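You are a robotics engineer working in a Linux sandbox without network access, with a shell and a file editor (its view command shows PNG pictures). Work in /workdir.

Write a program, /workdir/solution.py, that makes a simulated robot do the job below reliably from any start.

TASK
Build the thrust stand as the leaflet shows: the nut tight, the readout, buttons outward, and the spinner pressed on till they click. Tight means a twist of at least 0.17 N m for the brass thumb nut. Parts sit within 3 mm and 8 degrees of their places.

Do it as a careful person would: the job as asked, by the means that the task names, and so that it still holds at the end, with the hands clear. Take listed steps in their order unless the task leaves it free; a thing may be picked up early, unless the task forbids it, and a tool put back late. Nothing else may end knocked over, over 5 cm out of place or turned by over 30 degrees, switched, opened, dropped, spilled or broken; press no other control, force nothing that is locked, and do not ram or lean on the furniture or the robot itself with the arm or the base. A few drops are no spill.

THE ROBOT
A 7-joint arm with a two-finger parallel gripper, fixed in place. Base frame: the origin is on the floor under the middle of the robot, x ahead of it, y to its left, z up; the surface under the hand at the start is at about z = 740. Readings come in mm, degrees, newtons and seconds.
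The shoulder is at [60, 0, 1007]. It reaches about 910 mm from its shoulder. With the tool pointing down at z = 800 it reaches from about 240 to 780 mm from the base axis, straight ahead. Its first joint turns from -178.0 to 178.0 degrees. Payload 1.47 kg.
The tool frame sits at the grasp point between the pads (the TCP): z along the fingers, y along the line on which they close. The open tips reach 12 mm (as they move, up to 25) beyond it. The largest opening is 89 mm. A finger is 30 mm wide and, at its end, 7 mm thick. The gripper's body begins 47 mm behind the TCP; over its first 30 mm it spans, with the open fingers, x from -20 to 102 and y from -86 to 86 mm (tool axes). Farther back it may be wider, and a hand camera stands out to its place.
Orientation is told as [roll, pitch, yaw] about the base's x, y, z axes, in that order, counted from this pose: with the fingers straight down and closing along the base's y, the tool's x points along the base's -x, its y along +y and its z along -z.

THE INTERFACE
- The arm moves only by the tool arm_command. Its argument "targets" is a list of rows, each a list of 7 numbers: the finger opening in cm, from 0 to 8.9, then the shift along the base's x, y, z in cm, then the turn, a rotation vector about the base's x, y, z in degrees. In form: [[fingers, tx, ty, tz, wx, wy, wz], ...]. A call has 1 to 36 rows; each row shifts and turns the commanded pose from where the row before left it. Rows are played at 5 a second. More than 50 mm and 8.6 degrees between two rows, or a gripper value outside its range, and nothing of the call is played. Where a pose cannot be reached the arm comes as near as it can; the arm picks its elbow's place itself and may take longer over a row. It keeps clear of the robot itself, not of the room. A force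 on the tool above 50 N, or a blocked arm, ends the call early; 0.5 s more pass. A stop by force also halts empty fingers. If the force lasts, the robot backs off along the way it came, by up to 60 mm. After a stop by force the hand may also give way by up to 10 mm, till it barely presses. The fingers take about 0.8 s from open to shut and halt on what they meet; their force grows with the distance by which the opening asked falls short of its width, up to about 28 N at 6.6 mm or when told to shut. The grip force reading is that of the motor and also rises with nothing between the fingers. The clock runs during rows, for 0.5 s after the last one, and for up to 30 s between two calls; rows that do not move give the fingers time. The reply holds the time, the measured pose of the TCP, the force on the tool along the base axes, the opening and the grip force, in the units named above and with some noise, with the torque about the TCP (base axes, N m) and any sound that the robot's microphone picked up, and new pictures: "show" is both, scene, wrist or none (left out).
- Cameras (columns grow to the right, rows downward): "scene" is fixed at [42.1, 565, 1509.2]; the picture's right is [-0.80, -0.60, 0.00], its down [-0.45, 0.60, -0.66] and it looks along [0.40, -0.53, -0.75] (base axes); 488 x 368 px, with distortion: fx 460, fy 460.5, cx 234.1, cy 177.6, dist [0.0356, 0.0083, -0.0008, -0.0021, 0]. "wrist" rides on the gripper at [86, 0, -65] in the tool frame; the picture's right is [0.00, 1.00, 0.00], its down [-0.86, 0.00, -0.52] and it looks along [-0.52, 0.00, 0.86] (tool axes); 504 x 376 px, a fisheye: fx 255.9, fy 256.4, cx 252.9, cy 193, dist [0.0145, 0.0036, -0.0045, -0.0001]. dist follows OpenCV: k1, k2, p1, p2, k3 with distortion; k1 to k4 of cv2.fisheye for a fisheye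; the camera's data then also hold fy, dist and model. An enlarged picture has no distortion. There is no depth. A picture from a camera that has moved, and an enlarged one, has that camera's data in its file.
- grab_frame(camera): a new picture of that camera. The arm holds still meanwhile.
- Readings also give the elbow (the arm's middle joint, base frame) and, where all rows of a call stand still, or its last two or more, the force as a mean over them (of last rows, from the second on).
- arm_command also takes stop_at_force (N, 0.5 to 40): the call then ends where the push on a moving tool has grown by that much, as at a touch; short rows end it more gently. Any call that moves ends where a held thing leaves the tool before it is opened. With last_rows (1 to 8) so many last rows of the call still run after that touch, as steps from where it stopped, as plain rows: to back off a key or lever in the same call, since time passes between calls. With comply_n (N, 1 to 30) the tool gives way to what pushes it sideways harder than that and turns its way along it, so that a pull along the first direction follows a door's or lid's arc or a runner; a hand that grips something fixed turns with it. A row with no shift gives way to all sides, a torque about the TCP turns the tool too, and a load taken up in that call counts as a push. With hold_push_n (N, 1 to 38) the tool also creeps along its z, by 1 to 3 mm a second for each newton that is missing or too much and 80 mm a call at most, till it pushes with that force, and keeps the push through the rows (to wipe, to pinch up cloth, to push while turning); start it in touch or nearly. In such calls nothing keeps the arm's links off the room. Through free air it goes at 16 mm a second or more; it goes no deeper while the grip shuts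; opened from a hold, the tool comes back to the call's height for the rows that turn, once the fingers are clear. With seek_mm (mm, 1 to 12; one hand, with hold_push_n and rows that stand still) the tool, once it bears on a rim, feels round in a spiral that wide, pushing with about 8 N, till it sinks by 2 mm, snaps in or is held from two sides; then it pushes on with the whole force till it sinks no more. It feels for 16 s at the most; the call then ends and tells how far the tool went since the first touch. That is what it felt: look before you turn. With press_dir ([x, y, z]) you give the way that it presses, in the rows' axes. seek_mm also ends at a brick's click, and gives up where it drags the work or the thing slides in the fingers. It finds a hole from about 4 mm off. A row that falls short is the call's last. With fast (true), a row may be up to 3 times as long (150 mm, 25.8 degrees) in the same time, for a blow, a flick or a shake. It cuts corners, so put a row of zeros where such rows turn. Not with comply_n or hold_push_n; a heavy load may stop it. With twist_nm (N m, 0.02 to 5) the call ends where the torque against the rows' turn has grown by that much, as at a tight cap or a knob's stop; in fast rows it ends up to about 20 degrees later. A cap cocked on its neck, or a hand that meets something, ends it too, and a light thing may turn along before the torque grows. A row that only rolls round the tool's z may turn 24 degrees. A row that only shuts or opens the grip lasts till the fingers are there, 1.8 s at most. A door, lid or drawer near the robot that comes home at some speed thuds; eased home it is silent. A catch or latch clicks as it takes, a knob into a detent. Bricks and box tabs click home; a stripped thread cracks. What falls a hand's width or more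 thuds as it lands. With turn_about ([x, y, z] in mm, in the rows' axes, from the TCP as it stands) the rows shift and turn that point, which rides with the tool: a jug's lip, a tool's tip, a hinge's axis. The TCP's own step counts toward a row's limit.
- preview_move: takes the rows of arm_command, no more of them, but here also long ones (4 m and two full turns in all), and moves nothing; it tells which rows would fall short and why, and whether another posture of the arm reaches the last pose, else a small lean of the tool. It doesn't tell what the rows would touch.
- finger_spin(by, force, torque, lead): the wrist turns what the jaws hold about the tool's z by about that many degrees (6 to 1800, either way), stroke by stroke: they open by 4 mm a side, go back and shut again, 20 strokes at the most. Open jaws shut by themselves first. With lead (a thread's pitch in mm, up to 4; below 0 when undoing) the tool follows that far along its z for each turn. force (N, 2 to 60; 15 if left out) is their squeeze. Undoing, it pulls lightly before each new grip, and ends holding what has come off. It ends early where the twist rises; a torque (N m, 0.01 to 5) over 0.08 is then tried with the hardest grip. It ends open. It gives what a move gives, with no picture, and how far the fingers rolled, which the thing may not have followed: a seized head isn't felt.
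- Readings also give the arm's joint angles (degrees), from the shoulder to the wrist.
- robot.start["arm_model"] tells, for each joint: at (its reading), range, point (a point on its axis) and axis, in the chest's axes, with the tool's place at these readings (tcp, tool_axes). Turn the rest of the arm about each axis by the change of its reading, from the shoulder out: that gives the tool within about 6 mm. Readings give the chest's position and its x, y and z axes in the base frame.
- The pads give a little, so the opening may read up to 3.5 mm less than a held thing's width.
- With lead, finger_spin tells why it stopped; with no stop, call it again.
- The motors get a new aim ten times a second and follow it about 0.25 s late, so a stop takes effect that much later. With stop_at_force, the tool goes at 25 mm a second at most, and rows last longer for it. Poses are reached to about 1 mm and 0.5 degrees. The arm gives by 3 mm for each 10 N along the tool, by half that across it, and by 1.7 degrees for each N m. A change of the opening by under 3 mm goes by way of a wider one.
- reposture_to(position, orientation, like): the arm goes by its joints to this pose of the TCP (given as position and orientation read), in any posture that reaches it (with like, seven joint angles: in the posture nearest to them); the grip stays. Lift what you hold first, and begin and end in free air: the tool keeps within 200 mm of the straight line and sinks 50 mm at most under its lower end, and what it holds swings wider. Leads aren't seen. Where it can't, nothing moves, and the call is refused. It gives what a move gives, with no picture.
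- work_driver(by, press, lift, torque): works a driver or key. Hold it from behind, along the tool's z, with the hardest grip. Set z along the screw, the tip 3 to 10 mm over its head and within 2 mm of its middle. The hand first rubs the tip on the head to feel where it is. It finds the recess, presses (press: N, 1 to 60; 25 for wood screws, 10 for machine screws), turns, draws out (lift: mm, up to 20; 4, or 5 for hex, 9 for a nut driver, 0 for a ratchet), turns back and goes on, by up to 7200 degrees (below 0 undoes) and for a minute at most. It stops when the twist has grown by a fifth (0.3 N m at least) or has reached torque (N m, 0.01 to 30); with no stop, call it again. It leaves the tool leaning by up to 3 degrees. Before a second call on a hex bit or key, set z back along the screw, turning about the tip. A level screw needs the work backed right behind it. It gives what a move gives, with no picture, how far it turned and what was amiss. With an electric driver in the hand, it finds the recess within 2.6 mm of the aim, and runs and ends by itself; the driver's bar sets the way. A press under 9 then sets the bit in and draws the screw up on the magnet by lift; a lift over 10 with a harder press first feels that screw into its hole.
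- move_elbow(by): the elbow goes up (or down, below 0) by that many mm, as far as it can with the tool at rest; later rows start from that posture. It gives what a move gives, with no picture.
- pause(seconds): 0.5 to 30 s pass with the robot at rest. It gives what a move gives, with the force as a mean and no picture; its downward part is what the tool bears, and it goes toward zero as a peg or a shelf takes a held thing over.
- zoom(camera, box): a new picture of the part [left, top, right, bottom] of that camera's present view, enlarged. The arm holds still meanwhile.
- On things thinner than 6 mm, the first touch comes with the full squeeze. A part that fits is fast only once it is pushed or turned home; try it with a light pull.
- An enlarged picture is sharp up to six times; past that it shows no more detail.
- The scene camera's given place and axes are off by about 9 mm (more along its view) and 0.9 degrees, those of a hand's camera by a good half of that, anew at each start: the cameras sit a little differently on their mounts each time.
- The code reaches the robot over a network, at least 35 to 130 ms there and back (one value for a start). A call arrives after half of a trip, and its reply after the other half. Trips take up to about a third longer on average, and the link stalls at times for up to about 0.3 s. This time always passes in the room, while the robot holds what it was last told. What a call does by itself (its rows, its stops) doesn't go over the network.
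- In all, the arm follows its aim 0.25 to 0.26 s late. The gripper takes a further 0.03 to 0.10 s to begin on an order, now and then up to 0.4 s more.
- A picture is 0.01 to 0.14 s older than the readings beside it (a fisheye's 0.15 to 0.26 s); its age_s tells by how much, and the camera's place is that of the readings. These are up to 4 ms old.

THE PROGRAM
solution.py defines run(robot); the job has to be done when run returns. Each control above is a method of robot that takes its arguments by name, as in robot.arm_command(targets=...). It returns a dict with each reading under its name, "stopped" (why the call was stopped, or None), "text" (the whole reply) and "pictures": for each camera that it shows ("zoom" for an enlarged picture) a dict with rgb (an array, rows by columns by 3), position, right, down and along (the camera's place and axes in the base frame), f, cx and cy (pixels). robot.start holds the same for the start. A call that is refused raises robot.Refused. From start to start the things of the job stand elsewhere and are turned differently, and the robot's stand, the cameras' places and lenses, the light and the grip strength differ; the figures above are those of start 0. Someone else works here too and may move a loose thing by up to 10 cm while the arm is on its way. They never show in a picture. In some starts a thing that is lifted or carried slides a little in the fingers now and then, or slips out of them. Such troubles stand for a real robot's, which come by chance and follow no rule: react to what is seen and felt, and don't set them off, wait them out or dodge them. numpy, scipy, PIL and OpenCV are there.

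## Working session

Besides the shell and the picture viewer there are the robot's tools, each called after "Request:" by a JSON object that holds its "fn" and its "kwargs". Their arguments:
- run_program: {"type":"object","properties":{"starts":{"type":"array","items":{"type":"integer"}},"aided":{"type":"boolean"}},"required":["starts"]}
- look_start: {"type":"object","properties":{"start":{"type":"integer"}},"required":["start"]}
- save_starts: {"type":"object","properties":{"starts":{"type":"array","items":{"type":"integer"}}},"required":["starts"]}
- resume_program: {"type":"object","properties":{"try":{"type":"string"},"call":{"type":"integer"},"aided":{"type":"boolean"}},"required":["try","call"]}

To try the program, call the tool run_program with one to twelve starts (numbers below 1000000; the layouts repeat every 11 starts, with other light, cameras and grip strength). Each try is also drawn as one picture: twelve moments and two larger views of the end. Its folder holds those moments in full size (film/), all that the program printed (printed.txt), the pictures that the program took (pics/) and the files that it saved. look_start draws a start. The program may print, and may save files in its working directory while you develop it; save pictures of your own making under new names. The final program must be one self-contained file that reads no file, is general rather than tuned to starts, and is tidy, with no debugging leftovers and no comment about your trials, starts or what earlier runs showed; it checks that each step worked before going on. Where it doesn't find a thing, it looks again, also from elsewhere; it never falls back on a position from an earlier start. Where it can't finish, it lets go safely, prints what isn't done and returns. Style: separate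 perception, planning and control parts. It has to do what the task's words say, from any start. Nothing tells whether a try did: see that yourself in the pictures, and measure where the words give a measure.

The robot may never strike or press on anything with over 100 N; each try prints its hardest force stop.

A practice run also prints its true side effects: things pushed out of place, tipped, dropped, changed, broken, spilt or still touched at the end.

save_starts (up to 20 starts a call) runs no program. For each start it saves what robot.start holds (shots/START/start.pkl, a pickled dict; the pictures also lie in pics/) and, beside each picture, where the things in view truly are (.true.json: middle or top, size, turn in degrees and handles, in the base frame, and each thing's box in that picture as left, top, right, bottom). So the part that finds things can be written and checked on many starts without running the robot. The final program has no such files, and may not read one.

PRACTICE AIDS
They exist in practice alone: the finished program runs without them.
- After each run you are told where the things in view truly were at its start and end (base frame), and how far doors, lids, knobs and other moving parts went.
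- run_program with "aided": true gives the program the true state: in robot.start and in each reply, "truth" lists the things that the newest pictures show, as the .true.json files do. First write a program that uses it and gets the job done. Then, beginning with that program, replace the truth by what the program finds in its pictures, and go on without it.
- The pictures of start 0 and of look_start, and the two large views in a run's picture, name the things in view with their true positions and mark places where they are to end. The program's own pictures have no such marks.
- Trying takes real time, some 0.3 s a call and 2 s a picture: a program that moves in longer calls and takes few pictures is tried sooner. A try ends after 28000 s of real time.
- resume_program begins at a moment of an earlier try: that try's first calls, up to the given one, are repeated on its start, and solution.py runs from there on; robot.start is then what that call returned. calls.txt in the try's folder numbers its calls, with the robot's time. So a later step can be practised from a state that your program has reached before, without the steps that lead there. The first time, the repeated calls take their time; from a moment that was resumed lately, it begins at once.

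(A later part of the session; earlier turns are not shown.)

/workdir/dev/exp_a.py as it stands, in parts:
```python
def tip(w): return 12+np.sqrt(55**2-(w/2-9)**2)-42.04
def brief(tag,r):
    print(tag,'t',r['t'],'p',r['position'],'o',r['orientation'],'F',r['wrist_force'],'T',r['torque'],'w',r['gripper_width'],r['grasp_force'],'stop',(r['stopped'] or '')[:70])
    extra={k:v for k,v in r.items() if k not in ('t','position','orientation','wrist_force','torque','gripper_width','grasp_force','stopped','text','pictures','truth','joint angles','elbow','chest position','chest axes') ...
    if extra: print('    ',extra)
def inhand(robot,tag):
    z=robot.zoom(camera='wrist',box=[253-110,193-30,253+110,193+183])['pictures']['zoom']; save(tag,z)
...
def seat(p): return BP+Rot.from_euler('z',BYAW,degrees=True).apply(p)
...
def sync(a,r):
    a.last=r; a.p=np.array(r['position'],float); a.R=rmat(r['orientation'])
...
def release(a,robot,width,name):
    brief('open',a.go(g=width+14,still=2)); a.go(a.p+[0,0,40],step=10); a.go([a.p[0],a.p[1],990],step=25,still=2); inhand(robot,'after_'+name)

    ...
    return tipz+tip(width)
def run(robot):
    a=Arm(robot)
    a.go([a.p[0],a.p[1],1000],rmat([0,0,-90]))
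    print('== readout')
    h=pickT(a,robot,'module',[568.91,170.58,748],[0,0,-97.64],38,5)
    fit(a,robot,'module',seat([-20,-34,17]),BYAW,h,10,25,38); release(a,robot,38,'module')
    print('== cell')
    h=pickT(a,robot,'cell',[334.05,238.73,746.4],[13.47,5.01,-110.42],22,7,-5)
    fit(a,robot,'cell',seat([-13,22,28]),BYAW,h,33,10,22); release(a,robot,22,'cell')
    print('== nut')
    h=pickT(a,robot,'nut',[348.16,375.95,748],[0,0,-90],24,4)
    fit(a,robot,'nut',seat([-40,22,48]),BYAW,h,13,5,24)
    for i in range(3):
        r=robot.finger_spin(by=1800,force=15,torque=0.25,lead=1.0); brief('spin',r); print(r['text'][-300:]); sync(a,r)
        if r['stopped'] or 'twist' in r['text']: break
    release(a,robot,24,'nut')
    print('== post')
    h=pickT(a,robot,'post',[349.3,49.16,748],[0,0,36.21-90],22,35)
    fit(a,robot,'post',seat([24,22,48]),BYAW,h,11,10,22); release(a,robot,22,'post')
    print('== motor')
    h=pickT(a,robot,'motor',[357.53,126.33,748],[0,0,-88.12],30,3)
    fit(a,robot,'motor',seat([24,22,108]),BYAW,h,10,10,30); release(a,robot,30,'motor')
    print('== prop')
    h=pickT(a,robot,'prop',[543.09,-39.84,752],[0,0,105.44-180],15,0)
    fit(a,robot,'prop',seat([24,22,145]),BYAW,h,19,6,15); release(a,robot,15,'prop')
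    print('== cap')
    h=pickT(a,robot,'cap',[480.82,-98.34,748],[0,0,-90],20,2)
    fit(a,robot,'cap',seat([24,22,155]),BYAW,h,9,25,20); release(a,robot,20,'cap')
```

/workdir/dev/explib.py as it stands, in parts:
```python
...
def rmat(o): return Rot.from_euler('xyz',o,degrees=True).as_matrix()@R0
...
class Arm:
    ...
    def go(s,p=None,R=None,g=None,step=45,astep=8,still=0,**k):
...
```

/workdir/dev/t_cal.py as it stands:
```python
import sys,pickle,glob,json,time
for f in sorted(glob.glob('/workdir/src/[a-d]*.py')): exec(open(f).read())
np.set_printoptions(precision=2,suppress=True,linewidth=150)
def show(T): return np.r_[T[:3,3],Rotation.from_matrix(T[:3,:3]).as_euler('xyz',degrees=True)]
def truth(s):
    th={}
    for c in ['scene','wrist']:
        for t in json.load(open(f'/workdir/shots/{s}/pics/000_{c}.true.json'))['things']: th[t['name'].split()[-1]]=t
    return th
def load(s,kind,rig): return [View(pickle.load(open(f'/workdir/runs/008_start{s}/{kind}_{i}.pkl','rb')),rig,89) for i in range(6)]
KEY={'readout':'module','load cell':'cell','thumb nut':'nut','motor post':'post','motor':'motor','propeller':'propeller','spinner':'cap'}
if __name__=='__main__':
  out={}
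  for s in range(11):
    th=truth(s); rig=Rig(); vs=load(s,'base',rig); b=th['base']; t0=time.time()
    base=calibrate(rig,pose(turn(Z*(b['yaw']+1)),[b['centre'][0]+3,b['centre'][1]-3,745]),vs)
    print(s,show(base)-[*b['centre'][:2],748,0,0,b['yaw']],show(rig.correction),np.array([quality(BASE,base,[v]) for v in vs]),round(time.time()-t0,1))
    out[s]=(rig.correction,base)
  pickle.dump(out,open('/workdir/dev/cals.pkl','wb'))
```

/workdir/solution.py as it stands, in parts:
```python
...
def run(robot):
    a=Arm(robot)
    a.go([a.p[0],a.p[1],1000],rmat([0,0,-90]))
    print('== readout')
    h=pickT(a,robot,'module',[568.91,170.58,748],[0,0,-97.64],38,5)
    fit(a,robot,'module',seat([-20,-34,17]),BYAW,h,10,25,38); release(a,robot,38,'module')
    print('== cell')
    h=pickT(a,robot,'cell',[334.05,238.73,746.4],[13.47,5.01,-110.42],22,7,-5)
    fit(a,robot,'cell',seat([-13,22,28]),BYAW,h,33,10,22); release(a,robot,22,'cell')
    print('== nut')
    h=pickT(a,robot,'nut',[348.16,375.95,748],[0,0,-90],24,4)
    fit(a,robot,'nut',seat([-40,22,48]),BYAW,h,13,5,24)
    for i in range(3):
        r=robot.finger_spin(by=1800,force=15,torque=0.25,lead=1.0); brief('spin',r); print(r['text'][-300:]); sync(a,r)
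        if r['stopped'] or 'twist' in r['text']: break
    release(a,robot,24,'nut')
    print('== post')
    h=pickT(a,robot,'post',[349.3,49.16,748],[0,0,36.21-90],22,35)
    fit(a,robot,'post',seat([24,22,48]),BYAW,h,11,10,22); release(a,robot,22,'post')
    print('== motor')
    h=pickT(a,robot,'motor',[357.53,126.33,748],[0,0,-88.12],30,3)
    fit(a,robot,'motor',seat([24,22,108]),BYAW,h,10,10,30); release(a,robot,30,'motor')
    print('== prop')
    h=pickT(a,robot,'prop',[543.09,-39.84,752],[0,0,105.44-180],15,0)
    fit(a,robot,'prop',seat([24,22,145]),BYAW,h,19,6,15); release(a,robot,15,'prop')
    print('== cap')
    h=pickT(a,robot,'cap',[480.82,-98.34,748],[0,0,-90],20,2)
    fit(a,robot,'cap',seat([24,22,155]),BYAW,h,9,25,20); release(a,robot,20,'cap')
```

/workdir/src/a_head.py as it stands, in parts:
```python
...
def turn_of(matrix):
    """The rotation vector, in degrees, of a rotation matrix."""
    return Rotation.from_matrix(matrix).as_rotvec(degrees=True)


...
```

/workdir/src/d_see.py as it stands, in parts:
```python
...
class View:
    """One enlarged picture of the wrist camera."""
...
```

View /tmp/m.png

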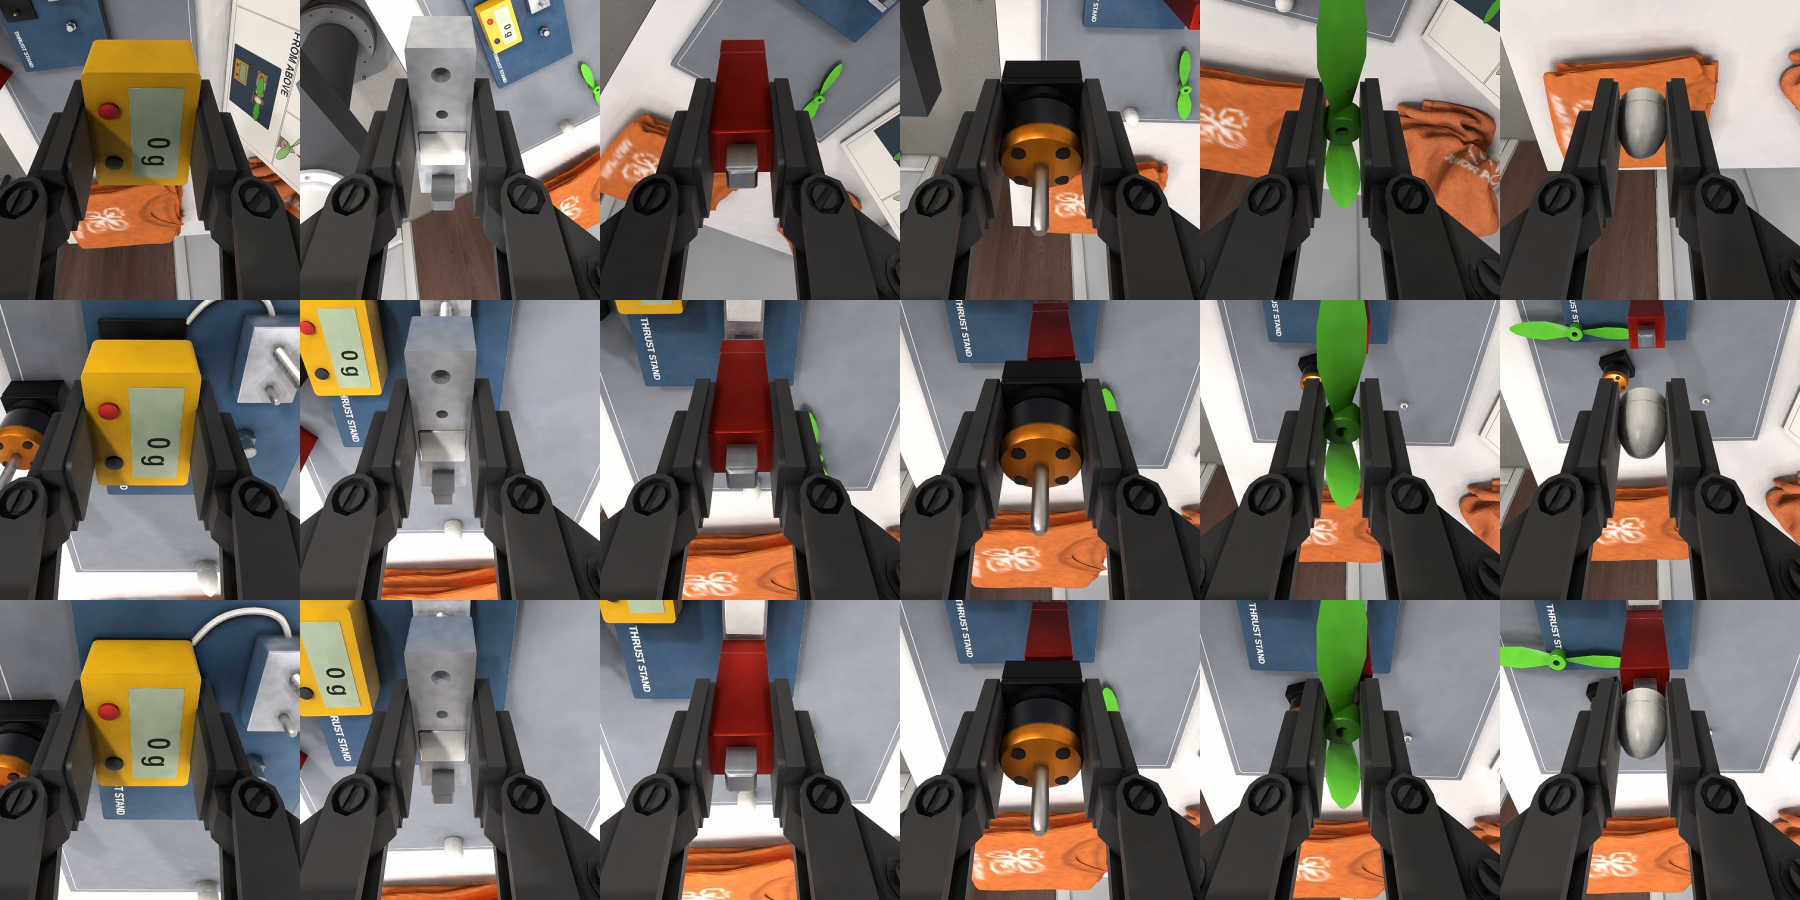

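```bash
cd /workdir; python3 - <<'E'
exec(open('/workdir/dev/t_cal.py').read().split("if __name__")[0])
for s in range(11):
    st=pickle.load(open(f'shots/{s}/start.pkl','rb'))
    def diff(pic,r):
        v=View(pic,Rig(),89); R=Rotation.from_euler('xyz',r['orientation'],degrees=True).as_matrix()@TOOL_DOWN
        return np.r_[v.tool[:3,3]-r['position'],turn_of(v.tool[:3,:3]@R.T)]
    D=np.array([diff(p,p['reading']) for k in ['wide','base'] for i in range(6) for p in [pickle.load(open(f'runs/008_start{s}/{k}_{i}.pkl','rb'))]])
    print(s,'start',diff(st['pictures']['wrist'],st),'mean',D.mean(0),'sd',D.std(0))
E
cat runs/010_start0/calls.txt | sed -n 28,50p | cut -c1-150
```

```text
0 start [ 1.35  0.43 -0.22 -0.06  0.04 -0.  ] mean [ 0.99  0.17  0.06 -0.07  0.04 -0.01] sd [0.12 0.15 0.17 0.03 0.03 0.04]
1 start [-0.83  0.   -0.39  0.07  0.03  0.08] mean [-1.19  0.19 -0.02  0.08  0.01  0.08] sd [0.23 0.17 0.21 0.03 0.02 0.05]
2 start [ 0.62  0.73 -0.02  0.04 -0.02 -0.02] mean [ 0.85  0.57  0.04  0.04 -0.04 -0.01] sd [0.14 0.23 0.14 0.03 0.04 0.03]
3 start [ 0.12  1.1   0.01  0.04 -0.11  0.04] mean [ 0.13  1.1   0.02  0.04 -0.09  0.03] sd [0.14 0.14 0.2  0.03 0.03 0.03]
4 start [-0.2  -0.73 -0.06 -0.    0.   -0.02] mean [-0.15 -0.75  0.05 -0.03  0.   -0.02] sd [0.18 0.2  0.21 0.03 0.04 0.03]
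5 start [-0.83 -0.04  0.01  0.12  0.03  0.02] mean [-0.79  0.11 -0.02  0.15  0.01 -0.  ] sd [0.14 0.18 0.17 0.02 0.03 0.04]
6 start [-0.66  0.61  0.   -0.   -0.03 -0.06] mean [-0.85  0.88 -0.04  0.04 -0.01 -0.03] sd [0.37 0.44 0.17 0.03 0.03 0.06]
7 start [ 0.83 -0.18 -0.04 -0.02  0.06 -0.03] mean [ 0.63  0.12  0.01 -0.03  0.06 -0.03] sd [0.19 0.2  0.32 0.04 0.03 0.03]
8 start [-0.9  -0.43  0.02  0.02  0.09  0.09] mean [-1.08 -0.61 -0.21  0.03  0.08  0.09] sd [0.2  0.2  0.28 0.03 0.03 0.03]
9 start [-0.32  1.07  0.06 -0.1  -0.07  0.12] mean [-0.36  0.8  -0.   -0.08 -0.05  0.06] sd [0.13 0.22 0.26 0.03 0.02 0.02]
10 start [ 0.26  0.77 -0.01 -0.    0.04  0.05] mean [-0.05  0.85 -0.06  0.02  0.06  0.02] sd [0.08 0.17 0.11 0.03 0.03 0.03]
28 44.8 s zoom
29 46.8 s arm_command
30 48.8 s arm_command
31 50.6 s arm_command
32 50.7 s zoom
33 52.2 s arm_command
34 58.4 s arm_command
35 58.5 s zoom
36 60.0 s arm_command
37 61.3 s arm_command
38 63.3 s arm_command
39 63.4 s zoom
40 64.3 s arm_command
41 66.1 s arm_command
42 68.1 s arm_command
43 70.2 s arm_command
44 72.0 s arm_command
45 73.3 s arm_command
46 76.0 s arm_command
47 76.0 s zoom
48 78.7 s arm_command
49 80.7 s arm_command
50 82.5 s arm_command
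```

```bash
cd /workdir; python3 - <<'E'
s=open('dev/exp_a.py').read()
s=s[:s.index('def run(robot)')]
s+='''
def goto(a,p,R=None,g=None,step=25,tol=0.7):
    r=a.go(p,R,g,step=step,still=1)
    for i in range(4):
        e=np.array(p)-r['position']
        if np.linalg.norm(e)<tol: break
        a.p=np.array(p)-e*0.8; r=a.go(p,step=4,still=1)
    return r
def where(a,name):
    r=a.go(show='both')
    return [t for t in r['truth'] if t['name'].endswith(name)][0]
def run(robot):
    a=Arm(robot)
    print('== nut')
    for i in range(2):
        t=where(a,'nut'); print(t); c=np.array(t['centre'])
        a.go([c[0],c[1],a.p[2]],rmat([0,0,-90]),g=45); a.go([c[0],c[1],850],step=25)
    h=4+tip(24)
    brief('down',goto(a,[c[0],c[1],748+h],step=8))
    brief('grip',a.go(g=0,still=3)); a.go(a.p+[0,0,130],step=20,still=2); inhand(robot,'hold_nut')
    s=seat([-40,22,48])
    a.go([s[0],s[1],900],step=25)
    brief('over',goto(a,[s[0],s[1],s[2]+h+17],step=8)); inhand(robot,'over_nut')
    print('seat tcp z',s[2]+h)
    r=a.go([s[0],s[1],s[2]+h],step=2,stop_at_force=3); brief('touch',r)
    r=robot.arm_command(targets=[[0,0,0,0,0,0,0]]*5,hold_push_n=4); brief('push',r); sync(a,r)
    inhand(robot,'in_nut')
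    for i in range(8):
        r=robot.finger_spin(by=720,force=15,torque=0.25,lead=1.0); brief('spin',r); print(r['text'][-200:].split('chest axes')[-1]); sync(a,r)
        inhand(robot,f'spin{i}_nut'); a.g=r['gripper_width']; print(where(a,'nut'))
        if r['stopped']: break
    release(a,robot,24,'nut')
'''
open('dev/exp_b.py','w').write(s)
E
cat dev/explib.py dev/exp_b.py > solution.py
```

```text
(no output)
```

Request:
{"fn": "resume_program", "kwargs": {"try": "010_start0", "call": 38, "aided": true}}

```text
start 0: the program ran to its end; ended at 111 s after 26 calls; force stops 0; side effects: none; picture: runs/011_start0/film.png
truly, at the start (base frame, mm): thrust stand base middle [450.0, 139.0, 778.0], turned -89.0 degrees; load cell middle [329.0, 239.0, 761.0], turned -110.0 degrees; motor post middle [348.0, 49.0, 783.0], turned 127.0 degrees; test motor middle [356.0, 126.0, 776.0], turned -88.0 degrees; green test propeller middle [542.0, -40.0, 757.0], turned -74.0 degrees; brass thumb nut middle [347.0, 376.0, 755.0], turned -140.0 degrees; spinner cap middle [480.0, -99.0, 760.0], turned 123.0 degrees; readout module middle [568.0, 170.0, 758.0], turned -97.0 degrees; grey work board middle [480.0, 139.0, 749.0], turned -89.0 degrees; thrust stand leaflet middle [763.0, 102.0, 873.0], turned -93.0 degrees
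truly, at the end (base frame, mm): thrust stand base middle [450.0, 139.0, 778.0], turned -89.0 degrees; load cell middle [472.0, 147.0, 791.0], turned -89.0 degrees; motor post middle [348.0, 49.0, 783.0], turned 127.0 degrees; test motor middle [356.0, 126.0, 776.0], turned -88.0 degrees; green test propeller middle [542.0, -40.0, 757.0], turned -74.0 degrees; brass thumb nut middle [431.0, 338.0, 755.0], turned -130.0 degrees; spinner cap middle [480.0, -99.0, 760.0], turned 123.0 degrees; readout module middle [416.0, 159.0, 776.0], turned -89.0 degrees; grey work board middle [480.0, 139.0, 749.0], turned -89.0 degrees; thrust stand leaflet middle [763.0, 102.0, 873.0], turned -93.0 degrees
== nut
{'name': 'brass thumb nut', 'centre': [347.0, 376.0, 755.0], 'size': [24.0, 24.0, 15.0], 'yaw': -140.0, 'tilt': 0, 'foot_top_z': [748.0, 763.0]}
{'name': 'brass thumb nut', 'centre': [347.0, 376.0, 755.0], 'size': [24.0, 24.0, 15.0], 'yaw': -140.0, 'tilt': 0, 'foot_top_z': [748.0, 763.0]}
down t 89.5 p [347.3, 376.2, 776.9] o [0.2, -0.1, -90.0] F [0.4, -0.1, -0.1] T [-0.01, 0.0, -0.01] w 44.8 0.0 stop 
grip t 91.3 p [347.5, 375.9, 776.9] o [0.2, -0.1, -90.0] F [-0.5, -0.2, -0.3] T [-0.02, 0.03, 0.03] w 0.0 22.8 stop 
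     {'mean force': [0.2, -0.06, 0.05]}
over t 99.0 p [472.0, 179.0, 842.0] o [0.2, -0.1, -90.0] F [0.6, -0.5, 0.1] T [0.01, 0.01, 0.03] w 0.0 22.2 stop 
seat tcp z 824.8781208709839
STOP stopped in row 7: the force on the tool changed by as much as was asked; the commanded pose now lies on the row's line, as far along as the tool got
touch t 101.2 p [473.1, 178.7, 833.3] o [0.2, -0.1, -90.0] F [-0.1, 0.6, 0.2] T [-0.03, -0.01, 0.02] w 0.0 22.6 stop stopped in row 7: the force on the tool changed by as much as was aske
push t 102.8 p [473.1, 178.7, 833.3] o [0.2, -0.1, -90.0] F [-1.8, -0.9, 3.8] T [-0.03, 0.01, 0.0] w 0.0 22.5 stop 
     {'mean force': [-2.03, -0.76, 4.19]}
spin t 105.1 p [472.7, 178.4, 833.3] o [0.2, -0.1, -90.0] F [0.4, -0.1, 0.2] T [-0.02, 0.02, -0.03] w 0.0 22.5 stop the jaws are shut, and hold nothing
     {'mean force': [-0.07, 0.13, 1.36], 'fingers rolled': 0.0, 'strokes': 0}
: [[1.0, 0.0, 0.0], [0.0, 1.0, 0.0], [0.0, 0.0, 1.0]]
fingers rolled: 0.0
strokes: 0
stopped: the jaws are shut, and hold nothing
{'name': 'brass thumb nut', 'centre': [431.0, 338.0, 755.0], 'size': [24.0, 24.0, 15.0], 'yaw': -130.0, 'tilt': 0, 'foot_top_z': [748.0, 763.0]}
open t 107.6 p [472.8, 178.4, 833.3] o [0.2, -0.1, -90.0] F [-0.3, 0.1, 0.5] T [0.01, 0.03, -0.02] w 38.1 0.1 stop 
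     {'mean force': [-0.14, -0.13, 0.07]}
```

```bash
cd /workdir; python3 - <<'E'
s=open('dev/exp_b.py').read()
s=s.replace("for i in range(2):\n        t=where","for i in range(3):\n        a.go([a.p[0],a.p[1],900]); t=where").replace("a.go([c[0],c[1],850],step=25)","a.go([c[0],c[1],830],step=25); print(where(a,'nut'))")
open('dev/exp_b.py','w').write(s)
E
cat dev/explib.py dev/exp_b.py > solution.py
```

```text
(no output)
```

Request:
{"fn": "resume_program", "kwargs": {"try": "010_start0", "call": 46, "aided": true}}

```text
start 0: the program ran to its end; ended at 287 s after 45 calls; force stops 0; side effects: none; picture: runs/012_start0/film.png
truly, at the start (base frame, mm): thrust stand base middle [450.0, 139.0, 778.0], turned -89.0 degrees; load cell middle [329.0, 239.0, 761.0], turned -110.0 degrees; motor post middle [348.0, 49.0, 783.0], turned 127.0 degrees; test motor middle [356.0, 126.0, 776.0], turned -88.0 degrees; green test propeller middle [542.0, -40.0, 757.0], turned -74.0 degrees; brass thumb nut middle [347.0, 376.0, 755.0], turned -140.0 degrees; spinner cap middle [480.0, -99.0, 760.0], turned 123.0 degrees; readout module middle [568.0, 170.0, 758.0], turned -97.0 degrees; grey work board middle [480.0, 139.0, 749.0], turned -89.0 degrees; thrust stand leaflet middle [763.0, 102.0, 873.0], turned -93.0 degrees
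truly, at the end (base frame, mm): thrust stand base middle [450.0, 139.0, 778.0], turned -89.0 degrees; load cell middle [472.0, 148.0, 791.0], turned -91.0 degrees; motor post middle [348.0, 49.0, 783.0], turned 127.0 degrees; test motor middle [357.0, 126.0, 776.0], turned -88.0 degrees; green test propeller middle [542.0, -40.0, 757.0], turned -74.0 degrees; brass thumb nut middle [472.0, 179.0, 803.0], turned -153.0 degrees; spinner cap middle [480.0, -99.0, 760.0], turned 123.0 degrees; readout module middle [416.0, 159.0, 776.0], turned -89.0 degrees; grey work board middle [480.0, 139.0, 749.0], turned -89.0 degrees; thrust stand leaflet middle [763.0, 102.0, 873.0], turned -93.0 degrees
cp z 824.8781208709839
STOP stopped in row 8: the force on the tool changed by as much as was asked; the commanded pose now lies on the row's line, as far along as the tool got
touch t 121.6 p [471.9, 179.5, 830.4] o [-0.1, -0.2, -89.8] F [-0.1, 0.7, 0.5] T [0.02, 0.0, -0.01] w 24.0 28.1 stop stopped in row 8: the force on the tool changed by as much as was aske
push t 123.2 p [472.0, 179.5, 830.4] o [-0.1, -0.2, -89.8] F [-2.6, 2.1, 2.2] T [0.05, -0.01, 0.0] w 24.0 27.8 stop 
     {'mean force': [-2.71, 1.06, 2.89]}
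spin t 163.0 p [472.1, 178.7, 829.2] o [0.3, -0.2, 89.4] F [-0.9, 0.2, 0.3] T [0.0, 0.0, -0.02] w 35.8 0.1 stop 
     {'mean force': [-0.06, 0.08, -0.09], 'fingers rolled': 720.0, 'strokes': 5}
: [[1.0, 0.0, 0.0], [0.0, 1.0, 0.0], [0.0, 0.0, 1.0]]
fingers rolled: 720.0
strokes: 5
{'name': 'brass thumb nut', 'centre': [472.0, 179.0, 807.0], 'size': [24.0, 24.0, 15.0], 'yaw': -129.0, 'tilt': 0, 'foot_top_z': [800.0, 815.0]}
spin t 211.1 p [472.1, 178.8, 826.3] o [0.4, -0.7, 89.0] F [0.6, -0.3, 0.4] T [0.01, -0.01, 0.02] w 36.6 0.1 stop 
     {'mean force': [0.27, -0.08, 0.04], 'fingers rolled': 720.0, 'strokes': 5}
: [[1.0, 0.0, 0.0], [0.0, 1.0, 0.0], [0.0, 0.0, 1.0]]
fingers rolled: 720.0
strokes: 5
{'name': 'brass thumb nut', 'centre': [472.0, 179.0, 805.0], 'size': [24.0, 24.0, 15.0], 'yaw': -113.0, 'tilt': 0, 'foot_top_z': [798.0, 813.0]}
spin t 259.5 p [471.7, 179.3, 824.5] o [-0.1, -0.6, 88.6] F [-0.4, 0.6, 1.3] T [0.01, 0.02, 0.0] w 34.2 0.1 stop 
     {'mean force': [-0.03, -0.04, 0.01], 'fingers rolled': 720.0, 'strokes': 5}
: [[1.0, 0.0, 0.0], [0.0, 1.0, 0.0], [0.0, 0.0, 1.0]]
fingers rolled: 720.0
strokes: 5
{'name': 'brass thumb nut', 'centre': [472.0, 179.0, 803.0], 'size': [24.0, 24.0, 15.0], 'yaw': -114.0, 'tilt': 0, 'foot_top_z': [796.0, 811.0]}
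spin t 280.6 p [471.6, 179.0, 824.5] o [-0.5, 0.5, -129.8] F [-0.1, -0.3, -0.3] T [0.0, -0.01, -0.02] w 34.2 0.1 stop the twist at the wrist rose to the torque asked for
     {'mean force': [0.01, -0.02, 0.01], 'fingers rolled': 22.0, 'strokes': 2}
: [[1.0, 0.0, 0.0], [0.0, 1.0, 0.0], [0.0, 0.0, 1.0]]
fingers rolled: 22.0
strokes: 2
stopped: the twist at the wrist rose to the torque asked for
{'name': 'brass thumb nut', 'centre': [472.0, 179.0, 803.0], 'size': [24.0, 24.0, 15.0], 'yaw': -153.0, 'tilt': 0, 'foot_top_z': [796.0, 811.0]}
open t 282.8 p [471.6, 179.0, 824.5] o [-0.5, 0.5, -129.8] F [0.4, -0.6, 0.1] T [0.01, 0.02, 0.03] w 37.6 0.1 stop 
     {'mean force': [0.14, 0.13, 0.14]}
```

```bash
cd /workdir; head -14 runs/012_start0/printed.txt | cut -c1-200; cat runs/012_start0/calls.txt | tail -22; python3 - <<'E'
import cv2,numpy as np
d='/workdir/runs/012_start0/'
cv2.imwrite('/tmp/m.png',np.hstack([cv2.resize(cv2.imread(d+f'{k}_nut.png'),(360,360),interpolation=cv2.INTER_AREA) for k in ['hold','over','in','spin3','after']]))
E
```

```text
== nut
{'name': 'brass thumb nut', 'centre': [431.0, 338.0, 755.0], 'size': [24.0, 24.0, 15.0], 'yaw': -130.0, 'tilt': 0, 'foot_top_z': [748.0, 763.0]}
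{'name': 'brass thumb nut', 'centre': [431.0, 338.0, 755.0], 'size': [24.0, 24.0, 15.0], 'yaw': -130.0, 'tilt': 0, 'foot_top_z': [748.0, 763.0]}
{'name': 'brass thumb nut', 'centre': [431.0, 338.0, 755.0], 'size': [24.0, 24.0, 15.0], 'yaw': -130.0, 'tilt': 0, 'foot_top_z': [748.0, 763.0]}
{'name': 'brass thumb nut', 'centre': [431.0, 338.0, 755.0], 'size': [24.0, 24.0, 15.0], 'yaw': -130.0, 'tilt': 0, 'foot_top_z': [748.0, 763.0]}
{'name': 'brass thumb nut', 'centre': [431.0, 338.0, 755.0], 'size': [24.0, 24.0, 15.0], 'yaw': -130.0, 'tilt': 0, 'foot_top_z': [748.0, 763.0]}
{'name': 'brass thumb nut', 'centre': [431.0, 338.0, 755.0], 'size': [24.0, 24.0, 15.0], 'yaw': -130.0, 'tilt': 0, 'foot_top_z': [748.0, 763.0]}
down t 109.5 p [431.2, 337.8, 776.3] o [-0.1, -0.3, -89.9] F [0.6, -0.3, -0.3] T [0.03, 0.01, 0.0] w 45.5 0.1 stop 
grip t 111.3 p [431.2, 337.9, 776.2] o [-0.1, -0.3, -89.9] F [0.1, -0.1, 0.1] T [-0.01, 0.0, -0.01] w 24.0 27.7 stop 
     {'mean force': [-0.08, 0.1, 0.17]}
over t 119.3 p [471.8, 178.6, 842.0] o [-0.1, -0.3, -89.9] F [0.5, -0.9, 0.1] T [0.03, 0.0, -0.03] w 24.0 28.0 stop 
seat tcp z 824.8781208709839
STOP stopped in row 8: the force on the tool changed by as much as was asked; the commanded pose now lies on the row's line, as far along as the tool got
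touch t 121.6 p [471.9, 179.5, 830.4] o [-0.1, -0.2, -89.8] F [-0.1, 0.7, 0.5] T [0.02, 0.0, -0.01] w 24.0 28.1 stop stopped in row 8: the force on the tool changed by as much as was aske
70 118.3 s arm_command
71 119.3 s arm_command
72 119.4 s zoom
73 121.6 s arm_command
74 123.2 s arm_command
75 123.3 s zoom
76 163.0 s finger_spin
77 163.1 s zoom
78 163.9 s arm_command
79 211.1 s finger_spin
80 211.2 s zoom
81 212.0 s arm_command
82 259.5 s finger_spin
83 259.7 s zoom
84 260.5 s arm_command
85 280.6 s finger_spin
86 280.8 s zoom
87 281.6 s arm_command
88 282.8 s arm_command
89 284.2 s arm_command
90 286.4 s arm_command
91 286.5 s zoom
```

View /tmp/m.png

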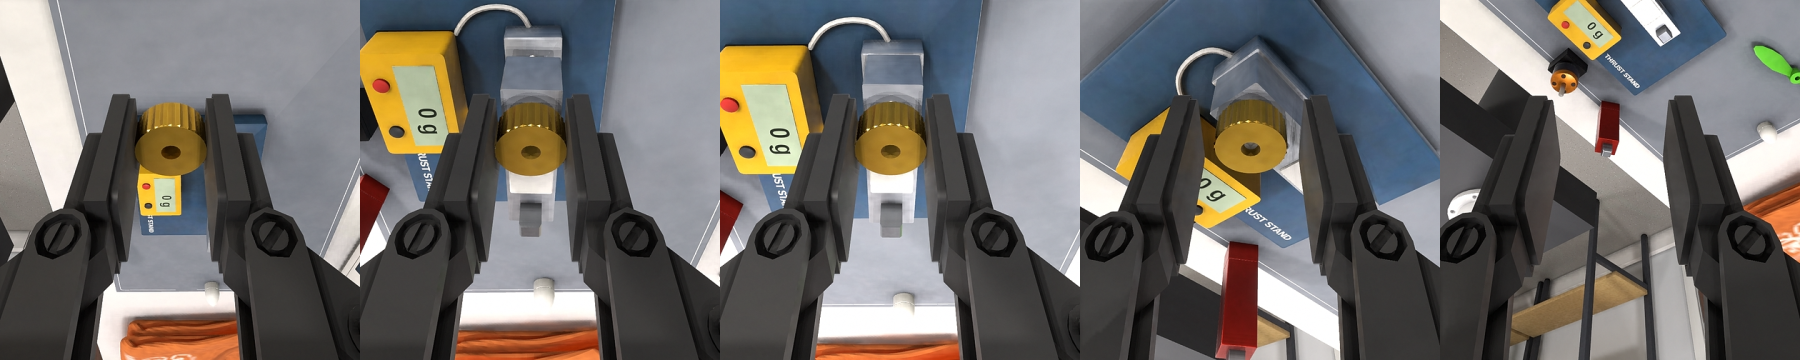

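```bash
cd /workdir
python3 - <<'E'
exec(open('/workdir/dev/t_cal.py').read().split("if __name__")[0])
for s in range(11):
    st=pickle.load(open(f'shots/{s}/start.pkl','rb')); th=truth(s)
    print(s,st['position'],st['orientation'],'base',th['base']['centre'],th['base']['yaw'],'board',np.array(th['board']['centre'])-th['base']['centre'],th['board']['yaw'],th['board']['size'],'scene',np.round(st['pictures']['scene']['position']))
print(st['arm_model'])
ims=[cv2.resize(cv2.imread(f'runs/008_start{s}/wide_{i}.png'),(310,310),interpolation=cv2.INTER_AREA) for s in (6,7,2) for i in range(6)]
cv2.imwrite('/tmp/m.png',np.vstack([np.hstack(ims[i*6:i*6+6]) for i in range(3)]))
E
```

```text
0 [471.0, 251.4, 1082.2] [0.0, 0.0, 0.0] base [450.0, 139.0, 778.0] -89.0 board [ 30.   0. -29.] -89.0 [520.0, 280.0, 18.0] scene [  42.  565. 1509.]
1 [380.1, 327.8, 1080.9] [0.0, 0.0, 0.0] base [530.0, 181.0, 778.0] -92.0 board [ 30.  -1. -29.] -92.0 [520.0, 280.0, 18.0] scene [ 163. -398. 1317.]
2 [389.8, 36.5, 1093.9] [0.0, 0.0, 0.0] base [556.0, 230.0, 778.0] -87.0 board [ 30.   2. -29.] -87.0 [520.0, 280.0, 18.0] scene [ 196.  846. 1366.]
3 [463.4, 265.5, 1006.2] [0.0, 0.0, 0.0] base [554.0, 227.0, 778.0] -89.0 board [ 30.   0. -29.] -89.0 [520.0, 280.0, 18.0] scene [ 210. -158. 1485.]
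4 [238.7, 369.8, 1041.5] [0.0, 0.0, 0.0] base [483.0, 261.0, 778.0] -91.0 board [ 30.  -1. -29.] -91.0 [520.0, 280.0, 18.0] scene [ 221.  837. 1431.]
5 [367.8, 134.2, 1004.5] [0.0, 0.0, 0.0] base [488.0, 134.0, 778.0] -91.0 board [ 30.  -1. -29.] -91.0 [520.0, 280.0, 18.0] scene [ 225.  808. 1818.]
6 [476.2, 43.0, 1005.7] [0.0, 0.0, 0.0] base [642.0, 218.0, 778.0] -87.0 board [ 30.   1. -29.] -87.0 [520.0, 280.0, 18.0] scene [ 190.  666. 1501.]
7 [465.1, 47.3, 1081.6] [0.0, 0.0, 0.0] base [590.0, 185.0, 778.0] -90.0 board [ 30.   0. -29.] -90.0 [520.0, 280.0, 18.0] scene [ -65. 1050. 1538.]
8 [417.0, -145.5, 1079.4] [0.0, 0.0, 0.0] base [440.0, 135.0, 778.0] -90.0 board [ 30.   0. -29.] -90.0 [520.0, 280.0, 18.0] scene [-243.  778. 1636.]
9 [462.8, -10.3, 994.8] [0.0, 0.0, 0.0] base [545.0, 90.0, 778.0] -87.0 board [ 30.   1. -29.] -87.0 [520.0, 280.0, 18.0] scene [ -18.  648. 1327.]
10 [419.8, -194.5, 1038.1] [0.0, 0.0, 0.0] base [440.0, 85.0, 778.0] -90.0 board [ 30.   0. -29.] -90.0 [520.0, 280.0, 18.0] scene [  30.  548. 1587.]
{'at': [-38.66, -13.72, 9.16, 119.41, 2.25, 74.15, 149.63], 'range': [[-175.0, 175.0], [-116.0, 118.0], [-175.0, 175.0], [-3.0, 181.0], [-175.0, 175.0], [-95.0, 178.0], [-175.0, 175.0]], 'point': [[60.0, 0.0, 0.0], [60.0, 0.0, 0.0], [5.7, 43.4, 284.6], [50.3, 18.5, 296.9], [354.3, -156.2, 277.9], [354.3, -156.2, 277.9], [419.9, -194.6, 180.9]], 'axis': [[0.0, 0.0, 1.0], [0.6247, 0.7808, 0.0], [-0.1852, 0.1482, 0.9715], [0.496, 0.8675, -0.0378], [0.83, -0.4864, -0.2731], [0.5056, 0.8628, 0.0], [0.0001, 0.0, -1.0]], 'slides': [False, False, False, False, False, False, False], 'tcp': [419.9, -194.6, 31.1], 'tool_axes': [[-1.0, 0.0001, -0.0001], [0.0001, 1.0, 0.0], [0.0001, 0.0, -1.0]]}
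```

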